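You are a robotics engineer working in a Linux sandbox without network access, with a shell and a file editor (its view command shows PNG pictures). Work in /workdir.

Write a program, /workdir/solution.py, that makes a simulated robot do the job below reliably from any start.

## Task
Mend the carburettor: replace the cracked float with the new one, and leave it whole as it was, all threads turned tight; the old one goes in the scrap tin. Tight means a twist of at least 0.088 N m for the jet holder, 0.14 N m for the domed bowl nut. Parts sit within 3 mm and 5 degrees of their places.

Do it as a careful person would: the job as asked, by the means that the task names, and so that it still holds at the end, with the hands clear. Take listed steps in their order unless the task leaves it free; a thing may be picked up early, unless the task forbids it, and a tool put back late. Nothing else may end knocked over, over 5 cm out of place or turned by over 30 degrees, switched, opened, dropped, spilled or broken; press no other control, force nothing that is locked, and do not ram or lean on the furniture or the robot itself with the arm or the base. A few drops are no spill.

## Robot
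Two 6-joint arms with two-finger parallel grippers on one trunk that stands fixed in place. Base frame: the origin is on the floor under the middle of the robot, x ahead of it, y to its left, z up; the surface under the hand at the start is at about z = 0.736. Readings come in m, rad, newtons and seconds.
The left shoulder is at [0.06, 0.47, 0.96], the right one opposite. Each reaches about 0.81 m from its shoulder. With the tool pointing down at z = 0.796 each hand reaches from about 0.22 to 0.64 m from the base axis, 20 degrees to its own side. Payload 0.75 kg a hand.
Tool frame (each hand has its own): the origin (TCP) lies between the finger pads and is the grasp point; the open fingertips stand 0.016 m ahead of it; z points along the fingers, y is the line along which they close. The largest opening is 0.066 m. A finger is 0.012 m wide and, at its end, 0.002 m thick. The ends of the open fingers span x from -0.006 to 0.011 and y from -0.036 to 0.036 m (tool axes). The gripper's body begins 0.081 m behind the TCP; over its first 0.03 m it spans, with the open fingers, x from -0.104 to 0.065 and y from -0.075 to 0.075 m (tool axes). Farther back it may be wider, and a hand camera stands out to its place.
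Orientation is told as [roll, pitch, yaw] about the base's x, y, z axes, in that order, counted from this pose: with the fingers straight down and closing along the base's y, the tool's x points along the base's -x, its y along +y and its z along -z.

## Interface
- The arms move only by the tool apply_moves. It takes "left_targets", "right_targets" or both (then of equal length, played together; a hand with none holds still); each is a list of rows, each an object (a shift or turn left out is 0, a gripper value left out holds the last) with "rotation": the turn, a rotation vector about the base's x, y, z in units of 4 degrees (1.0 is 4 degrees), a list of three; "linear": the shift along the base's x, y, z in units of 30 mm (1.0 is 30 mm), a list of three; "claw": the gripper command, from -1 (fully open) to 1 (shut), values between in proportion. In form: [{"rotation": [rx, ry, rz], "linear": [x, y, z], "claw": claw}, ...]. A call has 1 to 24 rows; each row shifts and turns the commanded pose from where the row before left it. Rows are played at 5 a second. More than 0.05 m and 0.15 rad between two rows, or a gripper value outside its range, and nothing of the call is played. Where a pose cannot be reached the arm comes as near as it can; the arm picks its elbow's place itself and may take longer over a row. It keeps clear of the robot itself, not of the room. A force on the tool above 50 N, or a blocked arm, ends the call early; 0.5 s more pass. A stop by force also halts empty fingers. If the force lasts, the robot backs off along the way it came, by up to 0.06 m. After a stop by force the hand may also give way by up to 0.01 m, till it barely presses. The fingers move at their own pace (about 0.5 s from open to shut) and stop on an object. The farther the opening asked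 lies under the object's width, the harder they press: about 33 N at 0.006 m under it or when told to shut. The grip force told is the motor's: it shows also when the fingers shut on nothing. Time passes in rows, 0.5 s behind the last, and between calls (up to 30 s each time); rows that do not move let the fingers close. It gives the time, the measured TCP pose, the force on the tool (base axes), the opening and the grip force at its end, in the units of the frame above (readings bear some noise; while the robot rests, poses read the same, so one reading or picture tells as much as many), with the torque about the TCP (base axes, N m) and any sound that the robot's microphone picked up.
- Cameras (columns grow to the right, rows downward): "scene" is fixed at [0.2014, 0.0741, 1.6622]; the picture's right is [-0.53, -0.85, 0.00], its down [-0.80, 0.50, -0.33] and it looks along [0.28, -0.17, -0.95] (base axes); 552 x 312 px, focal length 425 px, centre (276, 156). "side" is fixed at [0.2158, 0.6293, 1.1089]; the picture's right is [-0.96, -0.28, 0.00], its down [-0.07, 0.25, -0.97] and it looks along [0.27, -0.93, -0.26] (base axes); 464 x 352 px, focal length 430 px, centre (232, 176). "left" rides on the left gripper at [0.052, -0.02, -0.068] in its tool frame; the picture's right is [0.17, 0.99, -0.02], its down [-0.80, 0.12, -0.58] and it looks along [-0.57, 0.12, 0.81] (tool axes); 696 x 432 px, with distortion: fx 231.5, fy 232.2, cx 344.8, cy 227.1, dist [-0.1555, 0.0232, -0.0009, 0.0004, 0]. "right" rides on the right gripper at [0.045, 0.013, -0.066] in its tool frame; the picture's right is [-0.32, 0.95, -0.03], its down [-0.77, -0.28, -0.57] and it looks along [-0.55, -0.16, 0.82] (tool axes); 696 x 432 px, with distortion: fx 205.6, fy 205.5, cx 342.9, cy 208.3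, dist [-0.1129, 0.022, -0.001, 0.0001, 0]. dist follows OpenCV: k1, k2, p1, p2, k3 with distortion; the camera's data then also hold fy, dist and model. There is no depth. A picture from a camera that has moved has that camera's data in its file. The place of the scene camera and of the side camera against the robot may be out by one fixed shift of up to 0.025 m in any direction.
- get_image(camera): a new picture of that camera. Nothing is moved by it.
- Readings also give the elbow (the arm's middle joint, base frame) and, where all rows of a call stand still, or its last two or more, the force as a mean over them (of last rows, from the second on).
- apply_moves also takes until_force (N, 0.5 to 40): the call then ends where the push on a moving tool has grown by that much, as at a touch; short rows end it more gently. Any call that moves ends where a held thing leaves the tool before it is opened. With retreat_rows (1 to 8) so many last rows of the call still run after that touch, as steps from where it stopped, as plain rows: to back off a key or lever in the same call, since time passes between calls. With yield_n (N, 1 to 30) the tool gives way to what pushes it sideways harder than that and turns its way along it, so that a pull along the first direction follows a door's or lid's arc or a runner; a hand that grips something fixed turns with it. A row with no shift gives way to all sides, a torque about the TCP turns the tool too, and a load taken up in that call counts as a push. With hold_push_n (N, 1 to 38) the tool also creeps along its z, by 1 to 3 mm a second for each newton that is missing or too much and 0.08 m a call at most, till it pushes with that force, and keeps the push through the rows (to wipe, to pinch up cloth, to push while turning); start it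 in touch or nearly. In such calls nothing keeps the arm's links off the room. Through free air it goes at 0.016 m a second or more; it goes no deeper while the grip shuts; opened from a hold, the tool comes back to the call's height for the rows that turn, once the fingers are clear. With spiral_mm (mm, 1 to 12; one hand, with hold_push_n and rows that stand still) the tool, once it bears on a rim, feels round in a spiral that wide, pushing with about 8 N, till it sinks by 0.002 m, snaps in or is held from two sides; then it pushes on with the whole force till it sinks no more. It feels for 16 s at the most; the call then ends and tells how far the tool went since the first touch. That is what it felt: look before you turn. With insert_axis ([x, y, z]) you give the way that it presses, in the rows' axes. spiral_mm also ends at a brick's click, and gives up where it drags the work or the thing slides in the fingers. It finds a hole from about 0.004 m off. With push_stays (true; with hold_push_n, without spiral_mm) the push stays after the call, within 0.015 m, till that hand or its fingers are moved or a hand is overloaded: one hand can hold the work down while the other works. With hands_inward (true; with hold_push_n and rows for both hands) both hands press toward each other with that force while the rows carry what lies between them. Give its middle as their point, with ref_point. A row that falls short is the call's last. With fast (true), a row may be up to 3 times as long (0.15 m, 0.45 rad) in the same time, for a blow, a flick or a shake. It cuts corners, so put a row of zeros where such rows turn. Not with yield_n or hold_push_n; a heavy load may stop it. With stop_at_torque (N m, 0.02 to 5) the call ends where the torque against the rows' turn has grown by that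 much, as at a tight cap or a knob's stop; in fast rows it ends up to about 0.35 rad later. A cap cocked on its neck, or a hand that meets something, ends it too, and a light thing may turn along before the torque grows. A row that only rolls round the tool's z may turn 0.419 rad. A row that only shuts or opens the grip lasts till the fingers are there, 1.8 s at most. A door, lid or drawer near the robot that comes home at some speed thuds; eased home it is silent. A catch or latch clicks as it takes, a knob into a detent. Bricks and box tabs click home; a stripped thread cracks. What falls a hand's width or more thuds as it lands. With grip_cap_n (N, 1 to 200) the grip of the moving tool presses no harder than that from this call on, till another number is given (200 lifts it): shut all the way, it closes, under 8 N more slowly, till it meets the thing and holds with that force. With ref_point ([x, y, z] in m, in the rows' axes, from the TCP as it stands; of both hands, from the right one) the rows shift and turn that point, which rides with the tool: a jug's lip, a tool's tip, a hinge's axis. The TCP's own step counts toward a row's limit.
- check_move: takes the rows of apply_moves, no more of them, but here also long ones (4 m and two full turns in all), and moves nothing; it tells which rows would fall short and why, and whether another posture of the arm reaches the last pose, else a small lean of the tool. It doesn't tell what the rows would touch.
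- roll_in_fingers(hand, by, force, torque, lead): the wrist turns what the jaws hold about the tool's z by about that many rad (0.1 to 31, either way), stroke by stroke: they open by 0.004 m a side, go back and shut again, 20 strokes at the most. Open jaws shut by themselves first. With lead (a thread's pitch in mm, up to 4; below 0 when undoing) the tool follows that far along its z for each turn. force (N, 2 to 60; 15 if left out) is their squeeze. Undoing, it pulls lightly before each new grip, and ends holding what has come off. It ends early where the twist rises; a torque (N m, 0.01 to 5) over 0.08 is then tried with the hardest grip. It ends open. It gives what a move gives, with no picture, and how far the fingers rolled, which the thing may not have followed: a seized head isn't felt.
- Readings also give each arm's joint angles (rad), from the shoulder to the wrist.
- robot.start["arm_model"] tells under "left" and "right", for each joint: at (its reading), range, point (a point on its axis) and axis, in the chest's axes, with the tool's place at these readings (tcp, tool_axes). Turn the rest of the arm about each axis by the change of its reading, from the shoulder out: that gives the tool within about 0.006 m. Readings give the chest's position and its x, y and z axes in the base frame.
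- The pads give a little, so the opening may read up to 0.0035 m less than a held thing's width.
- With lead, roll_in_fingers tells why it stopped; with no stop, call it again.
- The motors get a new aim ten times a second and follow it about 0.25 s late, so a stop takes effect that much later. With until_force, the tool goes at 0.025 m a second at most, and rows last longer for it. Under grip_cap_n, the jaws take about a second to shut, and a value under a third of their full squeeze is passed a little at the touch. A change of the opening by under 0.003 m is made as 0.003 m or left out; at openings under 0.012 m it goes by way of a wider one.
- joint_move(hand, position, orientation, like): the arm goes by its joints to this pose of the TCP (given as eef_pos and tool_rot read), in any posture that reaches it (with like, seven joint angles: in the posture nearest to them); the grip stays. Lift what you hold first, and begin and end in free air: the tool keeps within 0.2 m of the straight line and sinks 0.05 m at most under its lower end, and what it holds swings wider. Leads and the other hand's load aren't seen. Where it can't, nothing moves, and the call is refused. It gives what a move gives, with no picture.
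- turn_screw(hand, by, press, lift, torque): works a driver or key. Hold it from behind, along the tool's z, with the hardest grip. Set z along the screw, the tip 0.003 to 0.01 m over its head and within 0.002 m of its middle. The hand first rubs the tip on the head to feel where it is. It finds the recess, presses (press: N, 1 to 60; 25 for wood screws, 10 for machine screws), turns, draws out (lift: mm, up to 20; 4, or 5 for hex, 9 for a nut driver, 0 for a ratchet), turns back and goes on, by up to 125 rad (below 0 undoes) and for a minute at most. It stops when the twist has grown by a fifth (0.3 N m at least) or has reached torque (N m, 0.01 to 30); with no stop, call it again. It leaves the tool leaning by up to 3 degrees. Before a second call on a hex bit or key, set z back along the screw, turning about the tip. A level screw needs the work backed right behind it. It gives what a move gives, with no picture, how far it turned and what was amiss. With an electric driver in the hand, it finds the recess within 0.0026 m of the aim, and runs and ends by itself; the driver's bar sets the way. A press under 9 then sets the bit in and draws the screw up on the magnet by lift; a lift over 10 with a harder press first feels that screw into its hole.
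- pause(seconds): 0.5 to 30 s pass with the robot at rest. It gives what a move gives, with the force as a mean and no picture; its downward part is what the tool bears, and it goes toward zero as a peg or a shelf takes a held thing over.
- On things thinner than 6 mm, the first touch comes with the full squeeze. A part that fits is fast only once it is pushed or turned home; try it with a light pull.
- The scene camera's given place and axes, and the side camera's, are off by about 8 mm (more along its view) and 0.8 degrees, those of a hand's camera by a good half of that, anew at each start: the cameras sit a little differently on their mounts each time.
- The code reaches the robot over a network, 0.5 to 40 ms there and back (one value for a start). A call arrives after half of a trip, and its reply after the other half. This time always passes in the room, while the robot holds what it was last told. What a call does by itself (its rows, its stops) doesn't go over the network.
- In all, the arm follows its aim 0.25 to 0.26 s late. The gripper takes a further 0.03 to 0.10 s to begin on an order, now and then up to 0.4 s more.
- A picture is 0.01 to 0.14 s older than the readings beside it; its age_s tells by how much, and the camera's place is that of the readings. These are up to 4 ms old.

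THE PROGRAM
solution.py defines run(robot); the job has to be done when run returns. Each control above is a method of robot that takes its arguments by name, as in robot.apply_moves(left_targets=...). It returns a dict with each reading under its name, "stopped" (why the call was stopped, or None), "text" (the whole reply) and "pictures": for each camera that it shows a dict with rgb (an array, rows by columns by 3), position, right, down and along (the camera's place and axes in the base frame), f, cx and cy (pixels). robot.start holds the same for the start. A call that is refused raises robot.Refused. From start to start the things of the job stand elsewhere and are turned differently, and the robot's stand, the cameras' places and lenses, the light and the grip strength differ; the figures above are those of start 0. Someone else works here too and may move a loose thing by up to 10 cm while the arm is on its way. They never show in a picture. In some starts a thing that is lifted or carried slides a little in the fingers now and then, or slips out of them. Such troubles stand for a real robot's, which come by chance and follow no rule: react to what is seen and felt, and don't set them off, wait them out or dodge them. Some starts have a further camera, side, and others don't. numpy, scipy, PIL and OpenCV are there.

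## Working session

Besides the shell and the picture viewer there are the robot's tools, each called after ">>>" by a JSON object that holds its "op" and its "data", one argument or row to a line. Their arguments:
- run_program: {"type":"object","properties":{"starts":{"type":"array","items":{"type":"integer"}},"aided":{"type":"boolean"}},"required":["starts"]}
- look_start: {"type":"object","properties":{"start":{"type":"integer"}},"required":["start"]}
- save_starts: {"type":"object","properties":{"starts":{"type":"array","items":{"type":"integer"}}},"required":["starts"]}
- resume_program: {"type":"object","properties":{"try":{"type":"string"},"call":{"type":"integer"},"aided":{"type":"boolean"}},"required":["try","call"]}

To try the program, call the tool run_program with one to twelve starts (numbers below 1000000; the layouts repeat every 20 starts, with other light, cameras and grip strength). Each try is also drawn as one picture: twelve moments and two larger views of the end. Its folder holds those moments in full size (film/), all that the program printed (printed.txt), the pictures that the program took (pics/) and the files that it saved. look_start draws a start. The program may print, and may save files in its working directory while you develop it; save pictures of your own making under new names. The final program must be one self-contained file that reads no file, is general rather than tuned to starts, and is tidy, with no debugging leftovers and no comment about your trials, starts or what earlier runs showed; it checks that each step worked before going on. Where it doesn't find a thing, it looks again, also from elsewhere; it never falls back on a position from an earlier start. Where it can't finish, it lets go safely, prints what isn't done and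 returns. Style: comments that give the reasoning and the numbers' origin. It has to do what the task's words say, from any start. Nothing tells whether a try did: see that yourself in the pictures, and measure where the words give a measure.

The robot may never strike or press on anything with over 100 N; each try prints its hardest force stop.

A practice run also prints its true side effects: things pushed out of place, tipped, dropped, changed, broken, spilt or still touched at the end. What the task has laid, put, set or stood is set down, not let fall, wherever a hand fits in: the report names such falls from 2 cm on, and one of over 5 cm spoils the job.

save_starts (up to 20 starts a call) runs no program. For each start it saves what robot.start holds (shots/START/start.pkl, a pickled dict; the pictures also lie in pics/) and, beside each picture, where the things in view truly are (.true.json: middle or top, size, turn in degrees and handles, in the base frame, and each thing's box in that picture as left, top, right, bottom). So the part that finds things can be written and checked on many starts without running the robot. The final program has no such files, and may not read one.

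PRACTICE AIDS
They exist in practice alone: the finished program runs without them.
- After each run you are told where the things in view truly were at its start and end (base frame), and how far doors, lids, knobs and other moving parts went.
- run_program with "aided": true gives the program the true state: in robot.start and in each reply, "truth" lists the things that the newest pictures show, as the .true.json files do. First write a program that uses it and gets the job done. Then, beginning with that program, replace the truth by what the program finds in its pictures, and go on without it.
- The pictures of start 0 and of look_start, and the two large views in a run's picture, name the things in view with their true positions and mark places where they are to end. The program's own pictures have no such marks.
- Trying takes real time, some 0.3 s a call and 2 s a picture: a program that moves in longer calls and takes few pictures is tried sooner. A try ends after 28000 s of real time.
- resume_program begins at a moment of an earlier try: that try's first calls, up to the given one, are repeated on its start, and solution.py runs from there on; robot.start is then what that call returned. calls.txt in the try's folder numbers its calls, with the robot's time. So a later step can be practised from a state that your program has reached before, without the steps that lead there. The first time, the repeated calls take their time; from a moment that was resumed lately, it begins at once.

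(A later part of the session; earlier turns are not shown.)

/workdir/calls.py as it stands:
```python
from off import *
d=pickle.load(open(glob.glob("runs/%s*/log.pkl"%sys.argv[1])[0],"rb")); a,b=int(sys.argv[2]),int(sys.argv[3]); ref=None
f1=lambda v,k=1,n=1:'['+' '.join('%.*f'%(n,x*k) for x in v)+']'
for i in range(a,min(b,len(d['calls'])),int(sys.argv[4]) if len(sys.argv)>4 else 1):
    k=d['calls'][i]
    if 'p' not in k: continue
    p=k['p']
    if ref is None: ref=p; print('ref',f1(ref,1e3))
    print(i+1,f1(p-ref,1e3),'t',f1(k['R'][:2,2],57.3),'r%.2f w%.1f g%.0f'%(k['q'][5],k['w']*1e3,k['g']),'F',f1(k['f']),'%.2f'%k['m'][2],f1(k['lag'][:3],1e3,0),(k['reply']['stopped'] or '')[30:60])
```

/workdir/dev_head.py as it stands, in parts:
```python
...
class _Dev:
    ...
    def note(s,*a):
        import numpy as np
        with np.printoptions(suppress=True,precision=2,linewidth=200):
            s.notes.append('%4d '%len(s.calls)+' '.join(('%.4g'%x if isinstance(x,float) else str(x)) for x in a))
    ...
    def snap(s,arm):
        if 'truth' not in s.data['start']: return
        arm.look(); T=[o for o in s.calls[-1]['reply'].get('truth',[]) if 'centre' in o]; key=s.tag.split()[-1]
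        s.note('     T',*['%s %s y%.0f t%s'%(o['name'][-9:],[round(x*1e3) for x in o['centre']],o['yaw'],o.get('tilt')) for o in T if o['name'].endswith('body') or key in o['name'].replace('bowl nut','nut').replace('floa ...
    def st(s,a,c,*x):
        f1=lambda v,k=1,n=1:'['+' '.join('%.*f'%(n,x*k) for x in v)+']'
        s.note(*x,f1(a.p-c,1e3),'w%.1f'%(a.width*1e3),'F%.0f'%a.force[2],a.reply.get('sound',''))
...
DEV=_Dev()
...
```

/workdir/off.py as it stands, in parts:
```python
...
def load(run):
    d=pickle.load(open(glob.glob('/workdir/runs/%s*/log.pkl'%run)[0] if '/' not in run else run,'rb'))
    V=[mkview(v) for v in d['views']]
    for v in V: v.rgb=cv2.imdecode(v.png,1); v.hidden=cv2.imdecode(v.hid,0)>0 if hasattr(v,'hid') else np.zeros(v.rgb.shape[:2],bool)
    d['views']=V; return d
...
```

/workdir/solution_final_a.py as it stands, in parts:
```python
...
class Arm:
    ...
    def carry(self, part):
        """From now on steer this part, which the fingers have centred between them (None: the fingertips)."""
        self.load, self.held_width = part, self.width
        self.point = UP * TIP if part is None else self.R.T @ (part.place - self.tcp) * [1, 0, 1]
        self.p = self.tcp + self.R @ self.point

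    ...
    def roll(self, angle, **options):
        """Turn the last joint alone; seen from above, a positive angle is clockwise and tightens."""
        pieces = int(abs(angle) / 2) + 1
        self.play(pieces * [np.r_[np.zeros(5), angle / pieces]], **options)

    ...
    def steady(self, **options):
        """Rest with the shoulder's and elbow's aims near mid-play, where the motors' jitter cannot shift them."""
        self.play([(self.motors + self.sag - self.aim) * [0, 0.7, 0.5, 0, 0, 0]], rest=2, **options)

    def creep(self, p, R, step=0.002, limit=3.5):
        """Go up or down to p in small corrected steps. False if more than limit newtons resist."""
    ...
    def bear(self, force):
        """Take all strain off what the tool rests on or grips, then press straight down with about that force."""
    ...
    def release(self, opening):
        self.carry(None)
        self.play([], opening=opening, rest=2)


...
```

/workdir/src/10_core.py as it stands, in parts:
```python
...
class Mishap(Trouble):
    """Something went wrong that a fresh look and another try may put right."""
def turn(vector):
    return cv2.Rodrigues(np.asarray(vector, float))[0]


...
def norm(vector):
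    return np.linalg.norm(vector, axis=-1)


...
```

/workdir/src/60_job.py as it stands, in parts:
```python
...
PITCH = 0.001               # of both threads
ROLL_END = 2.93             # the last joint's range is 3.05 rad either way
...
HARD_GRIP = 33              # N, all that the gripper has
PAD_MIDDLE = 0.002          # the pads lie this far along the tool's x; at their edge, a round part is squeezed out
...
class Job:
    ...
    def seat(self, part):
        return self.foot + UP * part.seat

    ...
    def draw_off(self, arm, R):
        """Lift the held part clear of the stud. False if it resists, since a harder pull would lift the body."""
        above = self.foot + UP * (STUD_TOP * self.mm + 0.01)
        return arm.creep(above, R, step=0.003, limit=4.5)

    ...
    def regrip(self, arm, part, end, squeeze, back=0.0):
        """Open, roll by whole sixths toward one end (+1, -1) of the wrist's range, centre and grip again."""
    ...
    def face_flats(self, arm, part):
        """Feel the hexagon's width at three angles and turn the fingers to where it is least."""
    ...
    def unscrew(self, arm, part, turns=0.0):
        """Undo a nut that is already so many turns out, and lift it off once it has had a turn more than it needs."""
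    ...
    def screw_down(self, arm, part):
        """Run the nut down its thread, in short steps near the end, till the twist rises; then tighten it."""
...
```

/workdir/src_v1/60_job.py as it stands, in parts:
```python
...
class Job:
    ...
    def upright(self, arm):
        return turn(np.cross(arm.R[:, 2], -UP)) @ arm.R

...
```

>>> {"op": "resume_program", "data": {
  "try": "036_start433",
  "call": 507,
  "aided": true
}}

```text
start 433: the program ran to its end; ended at 681 s after 1 calls; force stops 0; side effects: carb nut is still touched; picture: runs/039_start433/film.png
truly, at the start (base frame, m): carburettor body middle [0.478, -0.074, 0.806], turned -81.0 degrees; float middle [0.447, -0.289, 0.75], turned 30.0 degrees; float bowl middle [0.478, -0.074, 0.843], turned -81.0 degrees; red fibre washer middle [0.478, -0.074, 0.869], turned -81.0 degrees; domed bowl nut middle [0.478, -0.074, 0.878], turned -81.0 degrees; scrap tin top [0.464, 0.076, 0.738], turned -89.0 degrees; scrap tin middle [0.464, 0.076, 0.747], turned -89.0 degrees; carburettor parts board middle [0.499, -0.296, 0.742], turned -82.0 degrees
truly, at the end (base frame, m): carburettor body middle [0.482, -0.075, 0.806], turned -84.0 degrees; float middle [0.447, -0.289, 0.75], turned 30.0 degrees; float bowl middle [0.482, -0.075, 0.843], turned -84.0 degrees; red fibre washer middle [0.482, -0.076, 0.869], turned -84.0 degrees; domed bowl nut middle [0.482, -0.075, 0.886], turned -119.0 degrees; scrap tin top [0.464, 0.076, 0.738], turned -89.0 degrees; scrap tin middle [0.464, 0.076, 0.747], turned -89.0 degrees; carburettor leaflet middle [0.735, -0.019, 0.867], turned -78.0 degrees; carburettor parts board middle [0.499, -0.296, 0.742], turned -82.0 degrees
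clock: 680.5
left_eef_pos: [0.3015, 0.4698, 0.998]
left_tool_rot: [0.002, 0.021, 0.002]
left_contact_force: [-0.5, -0.8, -0.2]
left_moment: [0.06, -0.08, 0.01]
left_gripper_width: 0.066
left_grip_force: 0.1
left_joint angles: [0.002, -0.351, 0.0, 2.138, -0.002, 1.375, 0.003]
left_elbow: [0.013, 0.47, 1.2619]
right_eef_pos: [0.4833, -0.0781, 0.897]
right_tool_rot: [-0.03, 0.009, -1.571]
right_contact_force: [-4.7, -5.3, -1.7]
right_moment: [0.08, -0.07, 0.02]
right_gripper_width: 0.0131
right_grip_force: 19.5
right_joint angles: [0.738, 0.965, 0.0, 0.557, 0.026, 1.637, 2.309]
right_elbow: [0.2681, -0.2812, 1.0819]
right joints allow a turn about the tool's z of: [0.698, -5.236]
chest position: [0.0003, 0.0, 0.96]
chest axes: [[1.0, 0.0, 0.0], [0.0, 1.0, 0.0], [0.0, 0.0, 1.0]]
{'name': 'carburettor body', 'centre': [0.482, -0.075, 0.806], 'size': [0.108, 0.098, 0.145], 'yaw': -84.0, 'tilt': 0, 'foot_top_z': [0.734, 0.879]}
{'name': 'red fibre washer', 'centre': [0.482, -0.076, 0.869], 'size': [0.021, 0.021, 0.003], 'yaw': -84.0, 'tilt': 0, 'foot_top_z': [0.868, 0.871]}
{'name': 'domed bowl nut', 'centre': [0.482, -0.075, 0.886], 'size': [0.014, 0.016, 0.015], 'yaw': -119.0, 'tilt': 0, 'foot_top_z': [0.878, 0.893]}
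```

```bash
cd /workdir && cp solution_final_a.py solution.py && cat off.py | head -60 && cat build.py && ls src && grep -n "DEV" src/60_job.py | sed -n 1,80p | cut -c1-170
```

```text
import glob,pickle,sys,time,types
src=''.join(open(f).read() for f in sorted(glob.glob('/workdir/src/*.py')))
class _D:
    def __getattr__(s,k): return lambda *a,**k:None
DEV=_D()
exec(compile(src,'SRC','exec'))
from ut import *
np.set_printoptions(suppress=True,linewidth=200,precision=2)
def mkview(d):
    v=View.__new__(View); v.__dict__.update(d); return v
def truth(t): return {o['name']:o for o in t if 'centre' in o}
def load(run):
    d=pickle.load(open(glob.glob('/workdir/runs/%s*/log.pkl'%run)[0] if '/' not in run else run,'rb'))
    V=[mkview(v) for v in d['views']]
    for v in V: v.rgb=cv2.imdecode(v.png,1); v.hidden=cv2.imdecode(v.hid,0)>0 if hasattr(v,'hid') else np.zeros(v.rgb.shape[:2],bool)
    d['views']=V; return d
def crop(v,p,n=120,S=3):
    c=v.project(p); return cv2.resize(cv2.getRectSubPix(v.rgb,(n,n),tuple(map(float,np.clip(c,0,[695,431])))),None,fx=S,fy=S,interpolation=cv2.INTER_CUBIC)
import sys,glob,re
mode=sys.argv[1]
files=sorted(glob.glob('/workdir/src/*.py'))
s=''.join(open(f).read()+'\n' for f in files)
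if mode=='final':
    s=''.join(l for l in s.splitlines(True) if not l.rstrip().endswith('#dev'))
    s=re.sub(r'\n{4,}','\n\n\n',s).rstrip()+'\n'; assert 'DEV' not in s
else:
    for f in sys.argv[2:]:
        if f.endswith('.py'): s+='\n'+open(f).read(); continue
        import pickle,base64,numpy as np
        run,key=(f.split(':')+['state'])[:2]
        d=pickle.load(open(glob.glob('/workdir/runs/%s*/log.pkl'%run)[0],'rb'))['data']; S=dict(d[key]); st=dict(d.get('start0',d['start']))
        st['pictures']={k:{**p,'rgb':np.zeros((2,2,3),np.uint8)} for k,p in st['pictures'].items()}; S['start']=st
        s+='\nSTATE=%r\n'%base64.b64encode(pickle.dumps(S))
    s=open('/workdir/dev_head.py').read()+s+open('/workdir/dev_tail.py').read()
compile(s,'s','exec'); open('/workdir/solution.py','w').write(s); print(len(s.splitlines()),'lines')
00_doc.py
10_core.py
20_arm.py
30_calib.py
40_vision.py
50_parts.py
60_job.py
55:        DEV.mark("survey")  #dev
65:                DEV.note("RESURVEY", trouble)  #dev
74:            DEV.note(arm.side, "carb", *found[arm], arm.table, arm.offsets * 1e3)  #dev
88:            DEV.recal(views[arm])  #dev
93:        DEV.note("main", main.side, "foot", self.foot * 1e3, "scale", self.mm * 1e3, "share", share)  #dev
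108:        DEV.note("tin", float(score), self.tin * 1e3)  #dev
115:        DEV.note("float", scores.max(), scores[norm(places - new.place) > 0.02].max(), new.place * 1e3)  #dev
142:        DEV.st(arm, place, "touch")  #dev
161:        DEV.note("scale", self.mm * 1e3, "camera z", (seen - self.table - WASHER_MIDDLE * self.mm) * 1e3)  #dev
193:        DEV.note("body", (foot - self.foot) * 1e3, score)  #dev
226:        DEV.note("inspect", rise, score, (place - low) * 1e3)  #dev
278:        DEV.note("seen", (place - part.place) * 1e3, *[float(f[0]) for f in found])  #dev
306:        DEV.note("fallen", *max(found, key=lambda f: f[0]), "upright", max(f[0] for f in found if f[2][2] > 0), "else", max([0] + [f[0] for f in found if f[2] @ max(f
347:            DEV.note("in hand", (part.place - arm.p) @ arm.R * 1e3, scores.max(), arm.point * 1e3)  #dev
353:        DEV.note("in tin", float(score), (tin - part.place) * 1e3)  #dev
380:                DEV.note("tin", float(score), (tin - self.tin) * 1e3)  #dev
465:        DEV.note("route", arm.side, lean, cost)  #dev
506:        DEV.st(arm, goal, "touched")  #dev
521:            DEV.note("miss", miss * 1e3)  #dev
543:        DEV.st(arm, goal, "pre-grip")  #dev
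551:        DEV.st(arm, part.place, "gripped")  #dev
555:        DEV.snap(arm)  #dev
564:        DEV.st(arm, line, "released")  #dev
575:        DEV.mark("set " + part.name)  #dev
581:        DEV.snap(arm)  #dev
584:        DEV.st(arm, place, "down")  #dev
586:        DEV.snap(arm)  #dev
590:        DEV.mark("pick " + part.name)  #dev
603:        DEV.mark("stand " + part.name)  #dev
616:        DEV.st(arm, goal, "gripped", R[2, 0])  #dev
621:        DEV.snap(arm)  #dev
627:        DEV.st(arm, spot, "down", arm.R @ axis)  #dev
633:        DEV.snap(arm)  #dev
647:        DEV.mark("take " + part.name)  #dev
681:            DEV.st(arm, goal, "contact", (spot - goal) * 1e3)  #dev
682:            DEV.snap(arm)  #dev
695:        DEV.mark("put " + part.name)  #dev
700:        DEV.snap(arm)  #dev
721:        DEV.note("nut at", (seen - self.foot) * 1e3, score)  #dev
731:                DEV.st(arm, goal, "regrip")  #dev
746:        DEV.note("flats", np.array(widths) * 1e3, widest)  #dev
763:            DEV.st(arm, self.seat(part), "undone", turns)  #dev
767:                DEV.snap(arm)  #dev
787:            DEV.st(arm, self.seat(part), "snug" if snug else "done up", turns, np.array(twists[-4:]) - idle)  #dev
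810:        DEV.note("twists", np.array(twists[2:]))  #dev
811:        DEV.st(arm, self.seat(part), "tight")  #dev
813:        DEV.snap(arm)  #dev
855:                DEV.note("MISHAP", reason, arm.p * 1e3)  #dev
856:                DEV.snap(arm)  #dev
886:            DEV.checkpoint(job, len(STEPS) - len(to_do))  #dev
891:        DEV.note(_tb.format_exc())  #dev
896:    DEV.note("END", len(to_do))  #dev
```

```bash
cd /workdir && cat dev_tail.py | head -90; cat > t_rise.py <<'E'
import glob,pickle,sys,numpy as np
np.set_printoptions(suppress=True,linewidth=220,precision=1)
for f in sorted(sum((glob.glob('runs/%s*/log.pkl'%a) for a in sys.argv[1:]),[])):
    d=pickle.load(open(f,'rb')); C=[k for k in d['calls'] if 'p' in k]
    # gripped intervals with a big roll
    i=0; un=[]; do=[]; F=[]; el=[]
    while i<len(C):
        if C[i]['g']>8 and 0.009<C[i]['w']<0.02:
            j=i
            while j<len(C) and C[j]['g']>8: j+=1
            if j<len(C):
                dq=C[j-1]['q'][5]-C[i]['q'][5]; dz=(C[j-1]['p'][2]-C[i]['p'][2])*1e3; dxy=np.linalg.norm((C[j-1]['p']-C[i]['p'])[:2])
                if abs(dq)>3 and dxy<0.02:
                    (un if dq<0 else do).append(dz); F.append(np.hypot(*C[j-1]['f'][:2])); el.append(C[i]['q'][2])
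            i=j
        i+=1
    print(f[5:17],'elbow %.2f'%np.mean(el),'undo',np.array(un),'up max %.1f min %.1f'%(max(do+[0]),min(do+[0])),'Fxy med %.1f max %.1f'%(np.median(F),max(F)))
E
python3 t_rise.py 034 035
```

```text
_run=run
def run(robot):
    try: _run(_Robot(robot))
    except Exception: DEV.note(_tb.format_exc()); print(_tb.format_exc().splitlines()[-1])
    finally: DEV.dump()
034_start400 elbow 1.02 undo [0.4 0.4 1.  0.7 0.5 0.6 0.5 0.7 0.7 0.7 0.5 1.  0.8] up max 0.0 min -1.0 Fxy med 2.8 max 6.8
034_start401 elbow 0.87 undo [ 0.6  1.   1.   0.8  0.7  0.8  1.8 -0.2  0.4  1.   0.6  0.7  2. ] up max 0.0 min -1.3 Fxy med 3.8 max 7.1
034_start403 elbow 1.24 undo [0.5 0.6 0.4 0.5 0.5 0.5 1.6 0.1 0.5 0.7 0.7 0.7 0.3] up max 0.0 min -1.0 Fxy med 3.0 max 7.4
034_start405 elbow 1.45 undo [0.4 0.8 0.6 0.8 0.5 0.3 1.2 0.1 0.8 0.8 0.7 0.5 0.7] up max 0.0 min -1.1 Fxy med 1.6 max 4.7
034_start406 elbow 1.54 undo [ 0.4  0.6  0.6  0.5  0.6  0.3  0.8 -0.   0.2  0.6  0.6  0.6 -0.1] up max 0.0 min -1.3 Fxy med 2.2 max 5.7
034_start409 elbow 1.59 undo [0.2 0.2 0.6 0.7 0.5 0.7 0.5 0.2 0.4 0.5 0.6 0.9 0.6] up max 0.0 min -1.1 Fxy med 1.4 max 7.1
034_start411 elbow 0.88 undo [0.7 1.  0.6 0.6 0.5 0.7 0.7 0.8 0.4 1.  0.5 0.9 0.5] up max 0.0 min -1.1 Fxy med 4.4 max 9.9
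034_start413 elbow 0.65 undo [0.  0.8 1.  0.5 0.9 1.3 4.6 1.9 0.7 1.1 0.8 0.5 6.8] up max 0.0 min -1.2 Fxy med 5.1 max 11.7
034_start417 elbow 1.76 undo [0.9 0.2 0.7 0.6 0.8 0.5 0.4 1.2 0.5 0.4 0.8 0.6 0.4] up max 0.0 min -1.0 Fxy med 1.6 max 4.0
034_start419 elbow 1.55 undo [ 0.6  0.5  0.8  0.7  0.9  0.5  0.5  0.9  0.6  0.4  0.6  0.7  0.1  0.2  0.7  0.7  0.5  0.8  0.8  0.3  0.6  0.8  0.7  0.9  0.6  0.5  1.   0.8  0.3  0.6  0.7  0.9  0.6  0.8  0.3  0.5  0.8  0.5  1.   0.9  0.6  1.3  1.
  1.  -0.2  0.1  0.6  0.7  0.7  0.4  0.5  0.3  0.8] up max 0.5 min -1.4 Fxy med 2.4 max 9.2
035_start402 elbow 0.97 undo [0.4 0.5 0.6 0.7 0.8 0.7 0.5 2.4 0.4 0.5 0.8 0.8 2.9] up max 0.0 min -1.0 Fxy med 3.3 max 8.1
035_start404 elbow 1.41 undo [0.8 0.6 1.  0.7 0.9 0.6 0.5 0.2 0.7 0.5 0.5 0.6 0.6] up max 0.0 min -0.8 Fxy med 2.3 max 4.2
035_start407 elbow 1.18 undo [1.  0.5 1.  0.5 0.8 0.9 0.7 0.8 0.7 0.6 0.5 0.6 0.6] up max 0.0 min -1.0 Fxy med 1.6 max 7.7
035_start408 elbow 0.88 undo [0.5 0.8 0.8 0.9 0.4 0.7 0.5 0.8 0.5 0.5 0.5 0.7 0.7 0.5 0.7 0.8 0.6 1.4] up max 0.0 min -1.0 Fxy med 4.9 max 12.7
035_start410 elbow 1.25 undo [0.6 0.5 0.5 0.4 0.6 0.9 0.1 0.7 0.5 0.4 0.6 0.5 0.2] up max 0.0 min -1.1 Fxy med 2.1 max 4.9
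035_start412 elbow 1.22 undo [0.6 0.9 0.6 0.7 0.7 0.5 0.5 0.6 0.3 0.5 0.7 0.4 0.6] up max 0.0 min -1.2 Fxy med 2.8 max 6.4
035_start414 elbow 1.22 undo [0.2 0.3 0.3 0.3 0.6 0.2 0.2 0.5 0.2 0.3 0.3 0.1 1.1] up max 0.0 min -1.1 Fxy med 2.2 max 6.2
035_start415 elbow 1.63 undo [0.7 0.3 0.5 0.4 0.5 0.6 1.  0.  0.8 0.4 0.4 0.3 0.5] up max 0.0 min -1.0 Fxy med 1.7 max 4.4
035_start416 elbow 1.28 undo [0.7 0.6 0.7 0.7 0.8 0.8 0.  0.6 0.7 0.8 0.8 0.5 0.4] up max 0.0 min -0.9 Fxy med 1.7 max 5.5
035_start419 elbow 1.39 undo [0.5 0.6 0.6 0.7 0.6 0.3 0.7 0.  0.7 0.5 0.7 0.4 0.1] up max 0.0 min -0.9 Fxy med 1.7 max 5.4
```

```bash
cd /workdir && grep -n "undone\|regrip" runs/034_start413/notes.txt | head -28 | cut -c1-170
```

```text
24: 265 regrip [-0.1 0.2 -1.0] w14.6 F3 
25: 268 undone 0.8043 [-0.9 -0.6 1.9] w12.7 F6 
27: 278 regrip [-0.2 0.5 0.1] w13.2 F-0 
28: 281 undone 1.638 [0.2 0.2 4.7] w13.2 F0 
30: 291 regrip [0.2 1.1 0.8] w13.2 F0 
31: 294 undone 2.471 [1.2 0.3 6.4] w13.2 F0 
33: 324 regrip [0.2 -0.9 -0.3] w13.2 F-0 
34: 327 undone 3.305 [-0.6 -0.6 5.6] w13.2 F0 
36: 339 regrip [0.4 0.1 1.9] w13.2 F4 
37: 342 undone 4.138 [0.2 0.1 9.1] w13.2 F-5 
39: 377 regrip [0.6 -0.2 -1.0] w13.2 F2 
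40: 386 undone 4.97 [0.3 0.3 7.4] w13.2 F-11 
42: 401 regrip [0.0 1.0 -0.8] w13.2 F6 
43: 404 undone 5.803 [0.8 -0.0 11.8] w13.2 F0 
45: 418 regrip [-0.1 -0.8 -1.7] w13.2 F-0 
46: 422 undone 6.638 [1.5 0.6 10.7] w13.2 F-0 
48: 441 regrip [0.4 0.4 2.2] w13.2 F1 
49: 444 undone 7.471 [0.1 -0.3 14.1] w13.2 F-2 
85: 851 regrip [0.0 0.5 -3.1] w15.8 F-0 
86: 854 undone 0.9028 [0.4 -0.0 1.1] w15.6 F0 
88: 874 regrip [0.1 0.2 -3.9] w16.1 F2 
89: 877 undone 1.735 [0.4 0.1 1.5] w16.1 F0 
91: 896 regrip [0.3 1.0 -1.3] w16.1 F1 
92: 902 undone 2.57 [0.8 0.5 4.7] w16.1 F-6 
104:1018 regrip [0.5 1.0 0.7] w15.6 F6 
105:1021 undone 0.8315 [1.2 0.6 7.3] w15.6 F4 
107:1041 regrip [-0.2 0.1 -3.3] w16.1 F3 
108:1044 undone 1.664 [0.1 0.3 4.1] w16.1 F3 
```

```bash
cd /workdir && python3 calls.py 034_start413 370 450
```

```text
ref [483.2 -79.9 877.9]
371 [0.0 0.0 0.0] t [-0.6 -0.4] r2.28 w32.2 g0 F [4.7 4.3 -0.8] 0.02 [-1 -45 -17] 
372 [-0.1 0.1 2.1] t [-0.6 -0.4] r2.28 w32.2 g0 F [-1.3 -1.2 -2.9] -0.02 [-1 -48 -13] 
373 [-0.2 0.1 2.5] t [-0.6 -0.4] r2.28 w32.2 g0 F [-0.8 -0.2 -2.9] -0.02 [-2 -48 -14] 
374 [1.2 0.9 4.7] t [-0.3 -0.0] r2.27 w32.2 g0 F [7.9 7.8 0.9] 0.01 [-1 -47 -12] 
375 [1.6 0.5 4.6] t [-0.1 -0.2] r2.28 w32.2 g0 F [8.9 8.4 0.3] 0.04 [-2 -48 -11] 
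376 [1.3 -0.3 3.4] t [-0.2 -0.3] r2.28 w32.2 g0 F [5.9 5.9 1.0] 0.00 [-2 -29 -16] 
377 [1.5 -0.3 3.4] t [-0.1 -0.2] r2.28 w13.2 g20 F [5.9 5.3 2.0] -0.02 [-1 -26 -22] 
378 [1.6 -0.2 3.3] t [-0.2 -0.2] r2.28 w13.2 g19 F [0.0 -0.2 3.0] -0.03 [-0 -26 1] 
379 [1.5 -0.2 3.2] t [-0.0 -0.0] r2.28 w13.2 g19 F [5.5 5.0 7.4] 0.01 [0 -20 -18] 
380 [1.5 -0.1 3.4] t [-0.1 -0.1] r2.28 w13.2 g19 F [0.6 1.2 -1.3] 0.03 [-0 -29 -20] 
381 [1.4 -0.2 3.5] t [-0.2 -0.2] r2.28 w13.2 g19 F [-9.4 -8.3 -3.7] 0.02 [-0 -31 -9] 
382 [1.5 -0.3 3.3] t [-0.0 -0.2] r2.28 w13.2 g20 F [5.2 5.0 8.2] 0.02 [-1 -22 -10] 
383 [1.6 -0.2 3.3] t [-0.2 -0.3] r2.28 w13.2 g20 F [2.8 2.6 5.1] 0.02 [-1 -34 -7] 
384 [1.6 -0.1 3.3] t [-0.2 -0.3] r2.28 w13.2 g20 F [2.7 3.1 3.4] 0.00 [-1 -39 -12] 
385 [1.6 -0.4 3.9] t [-0.2 -0.2] r-0.94 w13.2 g20 F [-4.7 -4.6 -1.7] -0.05 [-0 -36 -15] 
386 [1.3 0.3 4.7] t [-0.1 -0.2] r-2.95 w13.2 g20 F [-7.1 -4.5 -11.4] -0.02 [-1 -36 -13] 
387 [1.4 0.2 4.7] t [-0.1 -0.2] r-2.95 w13.2 g19 F [-3.1 -3.5 -0.2] -0.01 [-0 -23 -6] 
388 [1.4 -0.2 5.2] t [-0.2 -0.2] r-2.95 w32.2 g0 F [-6.0 -5.7 -1.4] -0.01 [-0 -23 -3] 
389 [1.0 -0.3 3.2] t [-0.2 -0.2] r-0.86 w32.2 g0 F [-3.4 -3.4 -0.3] -0.01 [-0 -21 -13] 
391 [1.0 -0.3 3.6] t [-0.2 -0.2] r2.29 w32.2 g0 F [2.9 2.4 1.5] 0.00 [0 -19 -15] 
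393 [1.0 -0.3 3.6] t [-0.2 -0.2] r2.29 w32.2 g0 F [2.5 2.1 0.7] 0.02 [0 -19 -15] 
394 [1.0 -0.3 3.6] t [-0.2 -0.2] r2.29 w32.2 g0 F [2.7 1.4 0.8] 0.01 [0 -20 -17] 
395 [1.0 -0.3 3.6] t [-0.2 -0.2] r2.29 w32.2 g0 F [-0.3 -1.4 -0.7] 0.01 [0 -21 -18] 
396 [0.8 -0.5 3.6] t [-0.2 -0.3] r2.29 w32.2 g0 F [-2.7 -2.8 -1.8] -0.01 [-0 -22 -19] 
397 [1.6 -0.2 6.8] t [-0.2 -0.2] r2.28 w32.2 g0 F [-3.6 -4.2 -1.4] -0.03 [0 -26 -2] 
398 [1.5 -0.2 6.8] t [-0.2 -0.2] r2.29 w32.2 g0 F [-1.3 -0.3 0.1] 0.02 [0 -26 -0] 
399 [1.5 0.3 5.5] t [-0.2 -0.2] r2.29 w32.2 g0 F [4.8 4.7 1.1] 0.02 [0 -28 3] 
400 [1.5 0.1 6.3] t [-0.0 -0.1] r2.29 w32.2 g0 F [-5.6 -5.8 -0.9] 0.03 [0 -22 -9] 
401 [1.2 0.8 4.4] t [0.1 -0.0] r2.29 w13.2 g20 F [6.2 6.5 6.1] 0.00 [-1 -18 -22] 
402 [1.2 0.8 4.4] t [0.2 0.1] r2.29 w13.2 g19 F [1.3 0.4 2.8] 0.03 [-0 -20 -15] 
403 [1.4 -0.8 5.0] t [-0.1 -0.1] r-0.93 w13.2 g20 F [1.0 1.0 5.1] -0.02 [1 -25 -2] 
404 [1.9 -0.2 9.1] t [0.2 0.0] r-2.95 w13.2 g20 F [-0.2 -1.3 0.0] -0.01 [1 -20 1] 
405 [2.0 -0.5 9.1] t [0.2 0.0] r-2.95 w13.2 g20 F [-1.5 -0.3 -0.5] -0.03 [-0 -23 -9] 
406 [2.1 -0.7 9.1] t [0.2 -0.0] r-2.95 w32.2 g0 F [-0.5 -1.6 -1.4] -0.01 [0 -23 -9] 
407 [1.9 0.2 9.2] t [0.2 0.2] r-0.85 w32.2 g0 F [4.3 4.6 1.4] 0.03 [-0 -25 -4] 
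409 [2.1 -0.2 7.8] t [0.2 -0.0] r2.29 w32.2 g0 F [2.0 1.4 0.3] 0.02 [-0 -26 -7] 
411 [1.8 -0.6 9.0] t [0.2 -0.1] r2.29 w32.2 g0 F [-3.8 -5.0 -1.7] 0.02 [-0 -24 -8] 
412 [1.8 -0.6 9.1] t [0.2 -0.1] r2.29 w32.2 g0 F [-5.0 -5.3 -2.5] 0.00 [0 -23 -4] 
413 [1.7 -0.1 9.1] t [0.2 -0.1] r2.29 w32.2 g0 F [-0.5 -1.0 -0.2] 0.02 [1 -24 3] 
414 [2.4 0.2 7.7] t [0.4 0.1] r2.29 w32.2 g0 F [1.8 1.1 1.2] 0.00 [1 -22 -0] 
415 [1.2 -0.5 6.3] t [0.1 -0.2] r2.29 w32.2 g0 F [-3.6 -4.1 -1.4] -0.01 [1 -23 0] 
416 [1.4 0.3 4.6] t [0.2 0.1] r2.29 w32.2 g0 F [4.6 3.0 0.6] 0.00 [2 -19 -12] 
417 [0.6 -0.1 3.7] t [-0.0 -0.1] r2.29 w32.2 g0 F [4.4 4.3 1.3] -0.01 [1 -26 -8] 
418 [0.8 -0.5 4.3] t [-0.0 -0.1] r2.29 w13.2 g19 F [0.4 -1.0 -0.3] 0.01 [2 -26 -7] 
419 [1.1 -0.1 3.6] t [-0.0 0.0] r2.29 w13.2 g19 F [3.9 3.2 5.2] 0.01 [-0 -25 -6] 
420 [1.3 -0.0 4.1] t [0.1 0.0] r2.29 w13.2 g20 F [5.8 5.2 0.5] 0.00 [-0 -29 -12] 
421 [1.2 0.4 8.5] t [0.2 0.2] r-0.93 w13.2 g20 F [-4.4 -4.1 -0.8] 0.00 [-1 -26 -2] 
422 [2.3 1.0 8.0] t [0.5 0.4] r-2.96 w13.2 g19 F [3.2 3.8 -0.1] 0.01 [-1 -25 -7] 
423 [2.2 0.5 9.5] t [0.4 0.4] r-2.96 w13.2 g19 F [-6.3 -5.0 -1.0] -0.05 [0 -23 -4] 
424 [2.2 0.6 6.3] t [0.3 0.2] r-2.96 w13.2 g20 F [4.5 4.0 0.4] 0.02 [-0 -25 -4] 
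425 [2.3 0.4 6.3] t [0.4 0.2] r-2.96 w32.2 g0 F [2.7 4.2 1.0] 0.00 [-0 -24 -5] 
426 [1.9 0.7 5.4] t [0.3 0.3] r-0.87 w32.2 g0 F [5.1 4.7 1.5] 0.04 [-1 -25 -7] 
428 [1.9 -0.4 6.1] t [0.3 -0.0] r2.28 w32.2 g0 F [-3.3 -3.5 -1.3] 0.03 [-0 -23 -8] 
430 [1.9 -0.4 6.1] t [0.3 -0.0] r2.28 w32.2 g0 F [-3.2 -3.9 -1.3] 0.03 [-0 -23 -8] 
431 [1.5 -0.0 6.0] t [0.2 0.1] r2.28 w32.2 g0 F [-0.1 -1.4 -0.3] 0.00 [-1 -24 -7] 
432 [1.5 -0.0 6.0] t [0.2 0.1] r2.28 w32.2 g0 F [3.1 2.6 1.0] -0.06 [-2 -25 -7] 
433 [0.4 -0.8 2.0] t [-0.0 -0.1] r2.28 w32.2 g0 F [6.2 5.9 0.5] -0.01 [-3 -24 -21] 
434 [0.1 -1.9 1.9] t [-0.3 -0.3] r2.28 w32.2 g0 F [-3.4 -3.5 -1.3] -0.03 [-2 -27 -23] 
435 [0.8 -1.2 8.5] t [-0.2 -0.1] r2.28 w32.2 g0 F [-4.6 -3.4 -1.1] 0.01 [-2 -30 -4] 
436 [0.9 -1.0 8.8] t [-0.0 -0.1] r2.28 w32.2 g0 F [-3.5 -3.9 -1.4] -0.02 [-3 -27 -5] 
437 [1.1 -1.3 8.8] t [-0.0 -0.1] r2.28 w32.2 g0 F [-0.9 -0.5 0.0] -0.02 [-3 -27 -1] 
438 [2.3 -0.9 9.2] t [0.2 0.1] r2.28 w32.2 g0 F [3.4 3.9 0.9] -0.03 [-2 -27 4] 
439 [1.6 -1.3 5.1] t [0.1 -0.0] r2.28 w32.2 g0 F [4.4 4.3 0.7] -0.01 [-2 -25 -9] 
440 [1.6 -1.3 5.1] t [0.1 -0.0] r2.28 w32.2 g0 F [4.8 5.8 1.4] 0.01 [-2 -25 -8] 
441 [1.5 -0.9 8.7] t [0.0 0.1] r2.28 w13.2 g19 F [2.5 1.5 1.0] 0.01 [-2 -26 6] 
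442 [1.6 -0.9 11.1] t [0.0 0.1] r2.28 w13.2 g20 F [-6.2 -5.4 -0.6] -0.02 [-0 -25 4] 
443 [1.3 -0.6 5.9] t [-0.1 0.1] r-0.93 w13.2 g20 F [1.4 1.7 -0.4] -0.01 [-1 -27 -9] 
444 [1.2 -0.6 11.4] t [0.1 0.1] r-2.96 w13.2 g20 F [-5.8 -5.1 -1.8] 0.01 [-2 -23 0] 
445 [1.4 -0.6 13.5] t [0.1 0.1] r-2.96 w13.2 g19 F [-3.1 -2.7 -1.3] 0.01 [-0 -26 4] 
446 [1.6 -0.4 13.3] t [0.1 0.2] r-2.96 w13.2 g18 F [4.1 3.8 1.1] 0.01 [0 -24 7] 
447 [1.0 -0.7 2.5] t [0.1 0.1] r-2.96 w13.2 g19 F [6.3 6.6 0.4] 0.00 [-1 -40 3] 
448 [0.6 -1.0 2.2] t [-0.0 0.0] r-2.96 w13.2 g19 F [4.8 4.0 0.2] -0.03 [-0 -43 -0] 
449 [0.4 -1.8 1.9] t [-0.2 -0.2] r-2.96 w13.2 g19 F [-0.9 -1.1 -1.3] 0.04 [0 -45 -4] 
450 [1.9 -0.3 7.8] t [0.3 0.2] r-2.96 w13.2 g19 F [6.5 5.9 1.3] -0.03 [0 -44 9] 
```

```bash
cd /workdir && cp -r src src_v9 && sed -n 748,800p src/60_job.py
```

```text
    def unscrew(self, arm, part, turns=0.0):
        """Undo a nut that is already so many turns out, and lift it off once it has had a turn more than it needs."""
        arm.release(part.opening)
        arm.creep(part.place + UP * part.hold, arm.upright())
        arm.steady()
        self.face_flats(arm, part)
        start, free = part.place[2], self.seat(part)[2] + part.turns * PITCH
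        while turns < part.turns + 4:
            self.regrip(arm, part, 1, part.squeeze if turns else HARD_GRIP, PAD_MIDDLE / 2 * (turns > part.turns))
            arm.bear(1 if turns else 8)         # keeps the loose body from turning along while the thread breaks free
            before = arm.q[5]
            arm.roll(-ROLL_END - arm.aim[5])
            turns += (before - arm.q[5]) / (2 * np.pi)
            part.place[2] = min(start + turns * PITCH, free)
            DEV.st(arm, self.seat(part), "undone", turns)  #dev
            arm.bear(1)
            if turns > part.turns + 0.9:
                arm.carry(part)
                DEV.snap(arm)  #dev
                if self.draw_off(arm, arm.upright()):
                    return
                arm.bear(0)
                arm.carry(None)
        raise Mishap("the %s does not come off" % part.name)

    def screw_down(self, arm, part):
        """Run the nut down its thread, in short steps near the end, till the twist rises; then tighten it."""
        turns, twists, start = 0.0, [], self.seat(part)[2] + part.turns * PITCH
        while turns < part.turns + 3:
            arm.bear(5 if arm.load else 3)
            snug = False
            while arm.aim[5] < ROLL_END - 0.2 and not snug:
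                step = min(0.4 if turns < part.turns - 1.7 else 0.14, ROLL_END - 0.1 - arm.aim[5])
                arm.roll(step)
                turns += step / (2 * np.pi)
                twists.append(arm.moment[2])
                idle = np.median(twists)                    # what the wrist's own friction reads
                snug = len(twists) > 4 and twists[-1] > idle + 0.06 and arm.twist() > idle + 0.05
            DEV.st(arm, self.seat(part), "snug" if snug else "done up", turns, np.array(twists[-4:]) - idle)  #dev
            if arm.load and arm.p[2] > start + 0.001 and self.draw_off(arm, arm.upright()):
                raise Mishap("the %s did not take its thread" % part.name)
            part.place, part.on = self.seat(part) + UP * max(part.turns - turns, 0) * PITCH, "stud"
            arm.carry(None)
            arm.bear(1)
            if snug and self.tighten(arm, part, idle):
                if turns < part.turns / 2:
                    raise Mishap("the %s jams on its thread" % part.name)
                return self.rise(arm, part)
            self.regrip(arm, part, -1, part.squeeze, PAD_MIDDLE / 2 * (turns > part.turns - 1.7))
        raise Mishap("the %s does not get tight" % part.name)

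    def tighten(self, arm, part, idle):
```

```bash
cd /workdir && python3 - <<'E'
from ed import *
f='src/60_job.py'
s=open(f).read()
a=s[s.index('    def unscrew(self'):s.index('    def screw_down(self')]
b='''    def unscrew(self, arm, part, turns=0.0):
        """Undo a nut that is already so many turns out, and lift it off once it has had a turn more than it needs."""
        arm.release(part.opening)
        arm.creep(part.place + UP * part.hold, arm.upright())
        arm.steady()
        self.face_flats(arm, part)
        start, free = part.place[2], self.seat(part)[2] + part.turns * PITCH
        while turns < part.turns + 4:
            self.regrip(arm, part, 1, part.squeeze if turns else HARD_GRIP, PAD_MIDDLE / 2 * (turns > part.turns))
            gripped_at = arm.p[2]
            arm.bear(1 if turns else 8)         # keeps the loose body from turning along while the thread breaks free
            before = arm.q[5]
            arm.roll(-ROLL_END - arm.aim[5])
            turns, turned_at = turns + (before - arm.q[5]) / (2 * np.pi), arm.p[2]
            DEV.st(arm, self.seat(part), "undone", turns, (arm.p[2] - gripped_at) * 1e3)  #dev
            arm.bear(1)
            part.place[2] = min(start + turns * PITCH, free)
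            # A stroke is under one turn. A hand that has drifted higher than that holds a free nut, and must not open.
            if turns > part.turns + 0.9 or max(turned_at, arm.p[2]) > gripped_at + 1.8 * PITCH:
                part.place[2] += max(arm.p[2] - gripped_at - PITCH, 0)
                arm.carry(part)
                DEV.snap(arm)  #dev
                if self.draw_off(arm, arm.upright()):
                    return
                DEV.note("NOT FREE")  #dev
                arm.bear(0)
                arm.carry(None)
        raise Mishap("the %s does not come off" % part.name)

'''
s=s.replace(a,b)
a='''            if arm.load and arm.p[2] > start + 0.001 and self.draw_off(arm, arm.upright()):
                raise Mishap("the %s did not take its thread" % part.name)
            part.place, part.on = self.seat(part) + UP * max(part.turns - turns, 0) * PITCH, "stud"
            arm.carry(None)
            arm.bear(1)
'''
b='''            arm.bear(1)
            if arm.load and arm.p[2] > start + 0.001:       # it stands high: try a light pull before letting go
                DEV.note("PULL TEST")  #dev
                if self.draw_off(arm, arm.upright()):
                    raise Mishap("the %s did not take its thread" % part.name)
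                arm.bear(1)
            part.place, part.on = self.seat(part) + UP * max(part.turns - turns, 0) * PITCH, "stud"
            arm.carry(None)
'''
assert a in s
s=s.replace(a,b)
open(f,'w').write(s)
E
python3 build.py final && awk 'length>120{print FNR": "length}' solution.py; python3 build.py dev
```

```text
1790 lines
1904 lines
```

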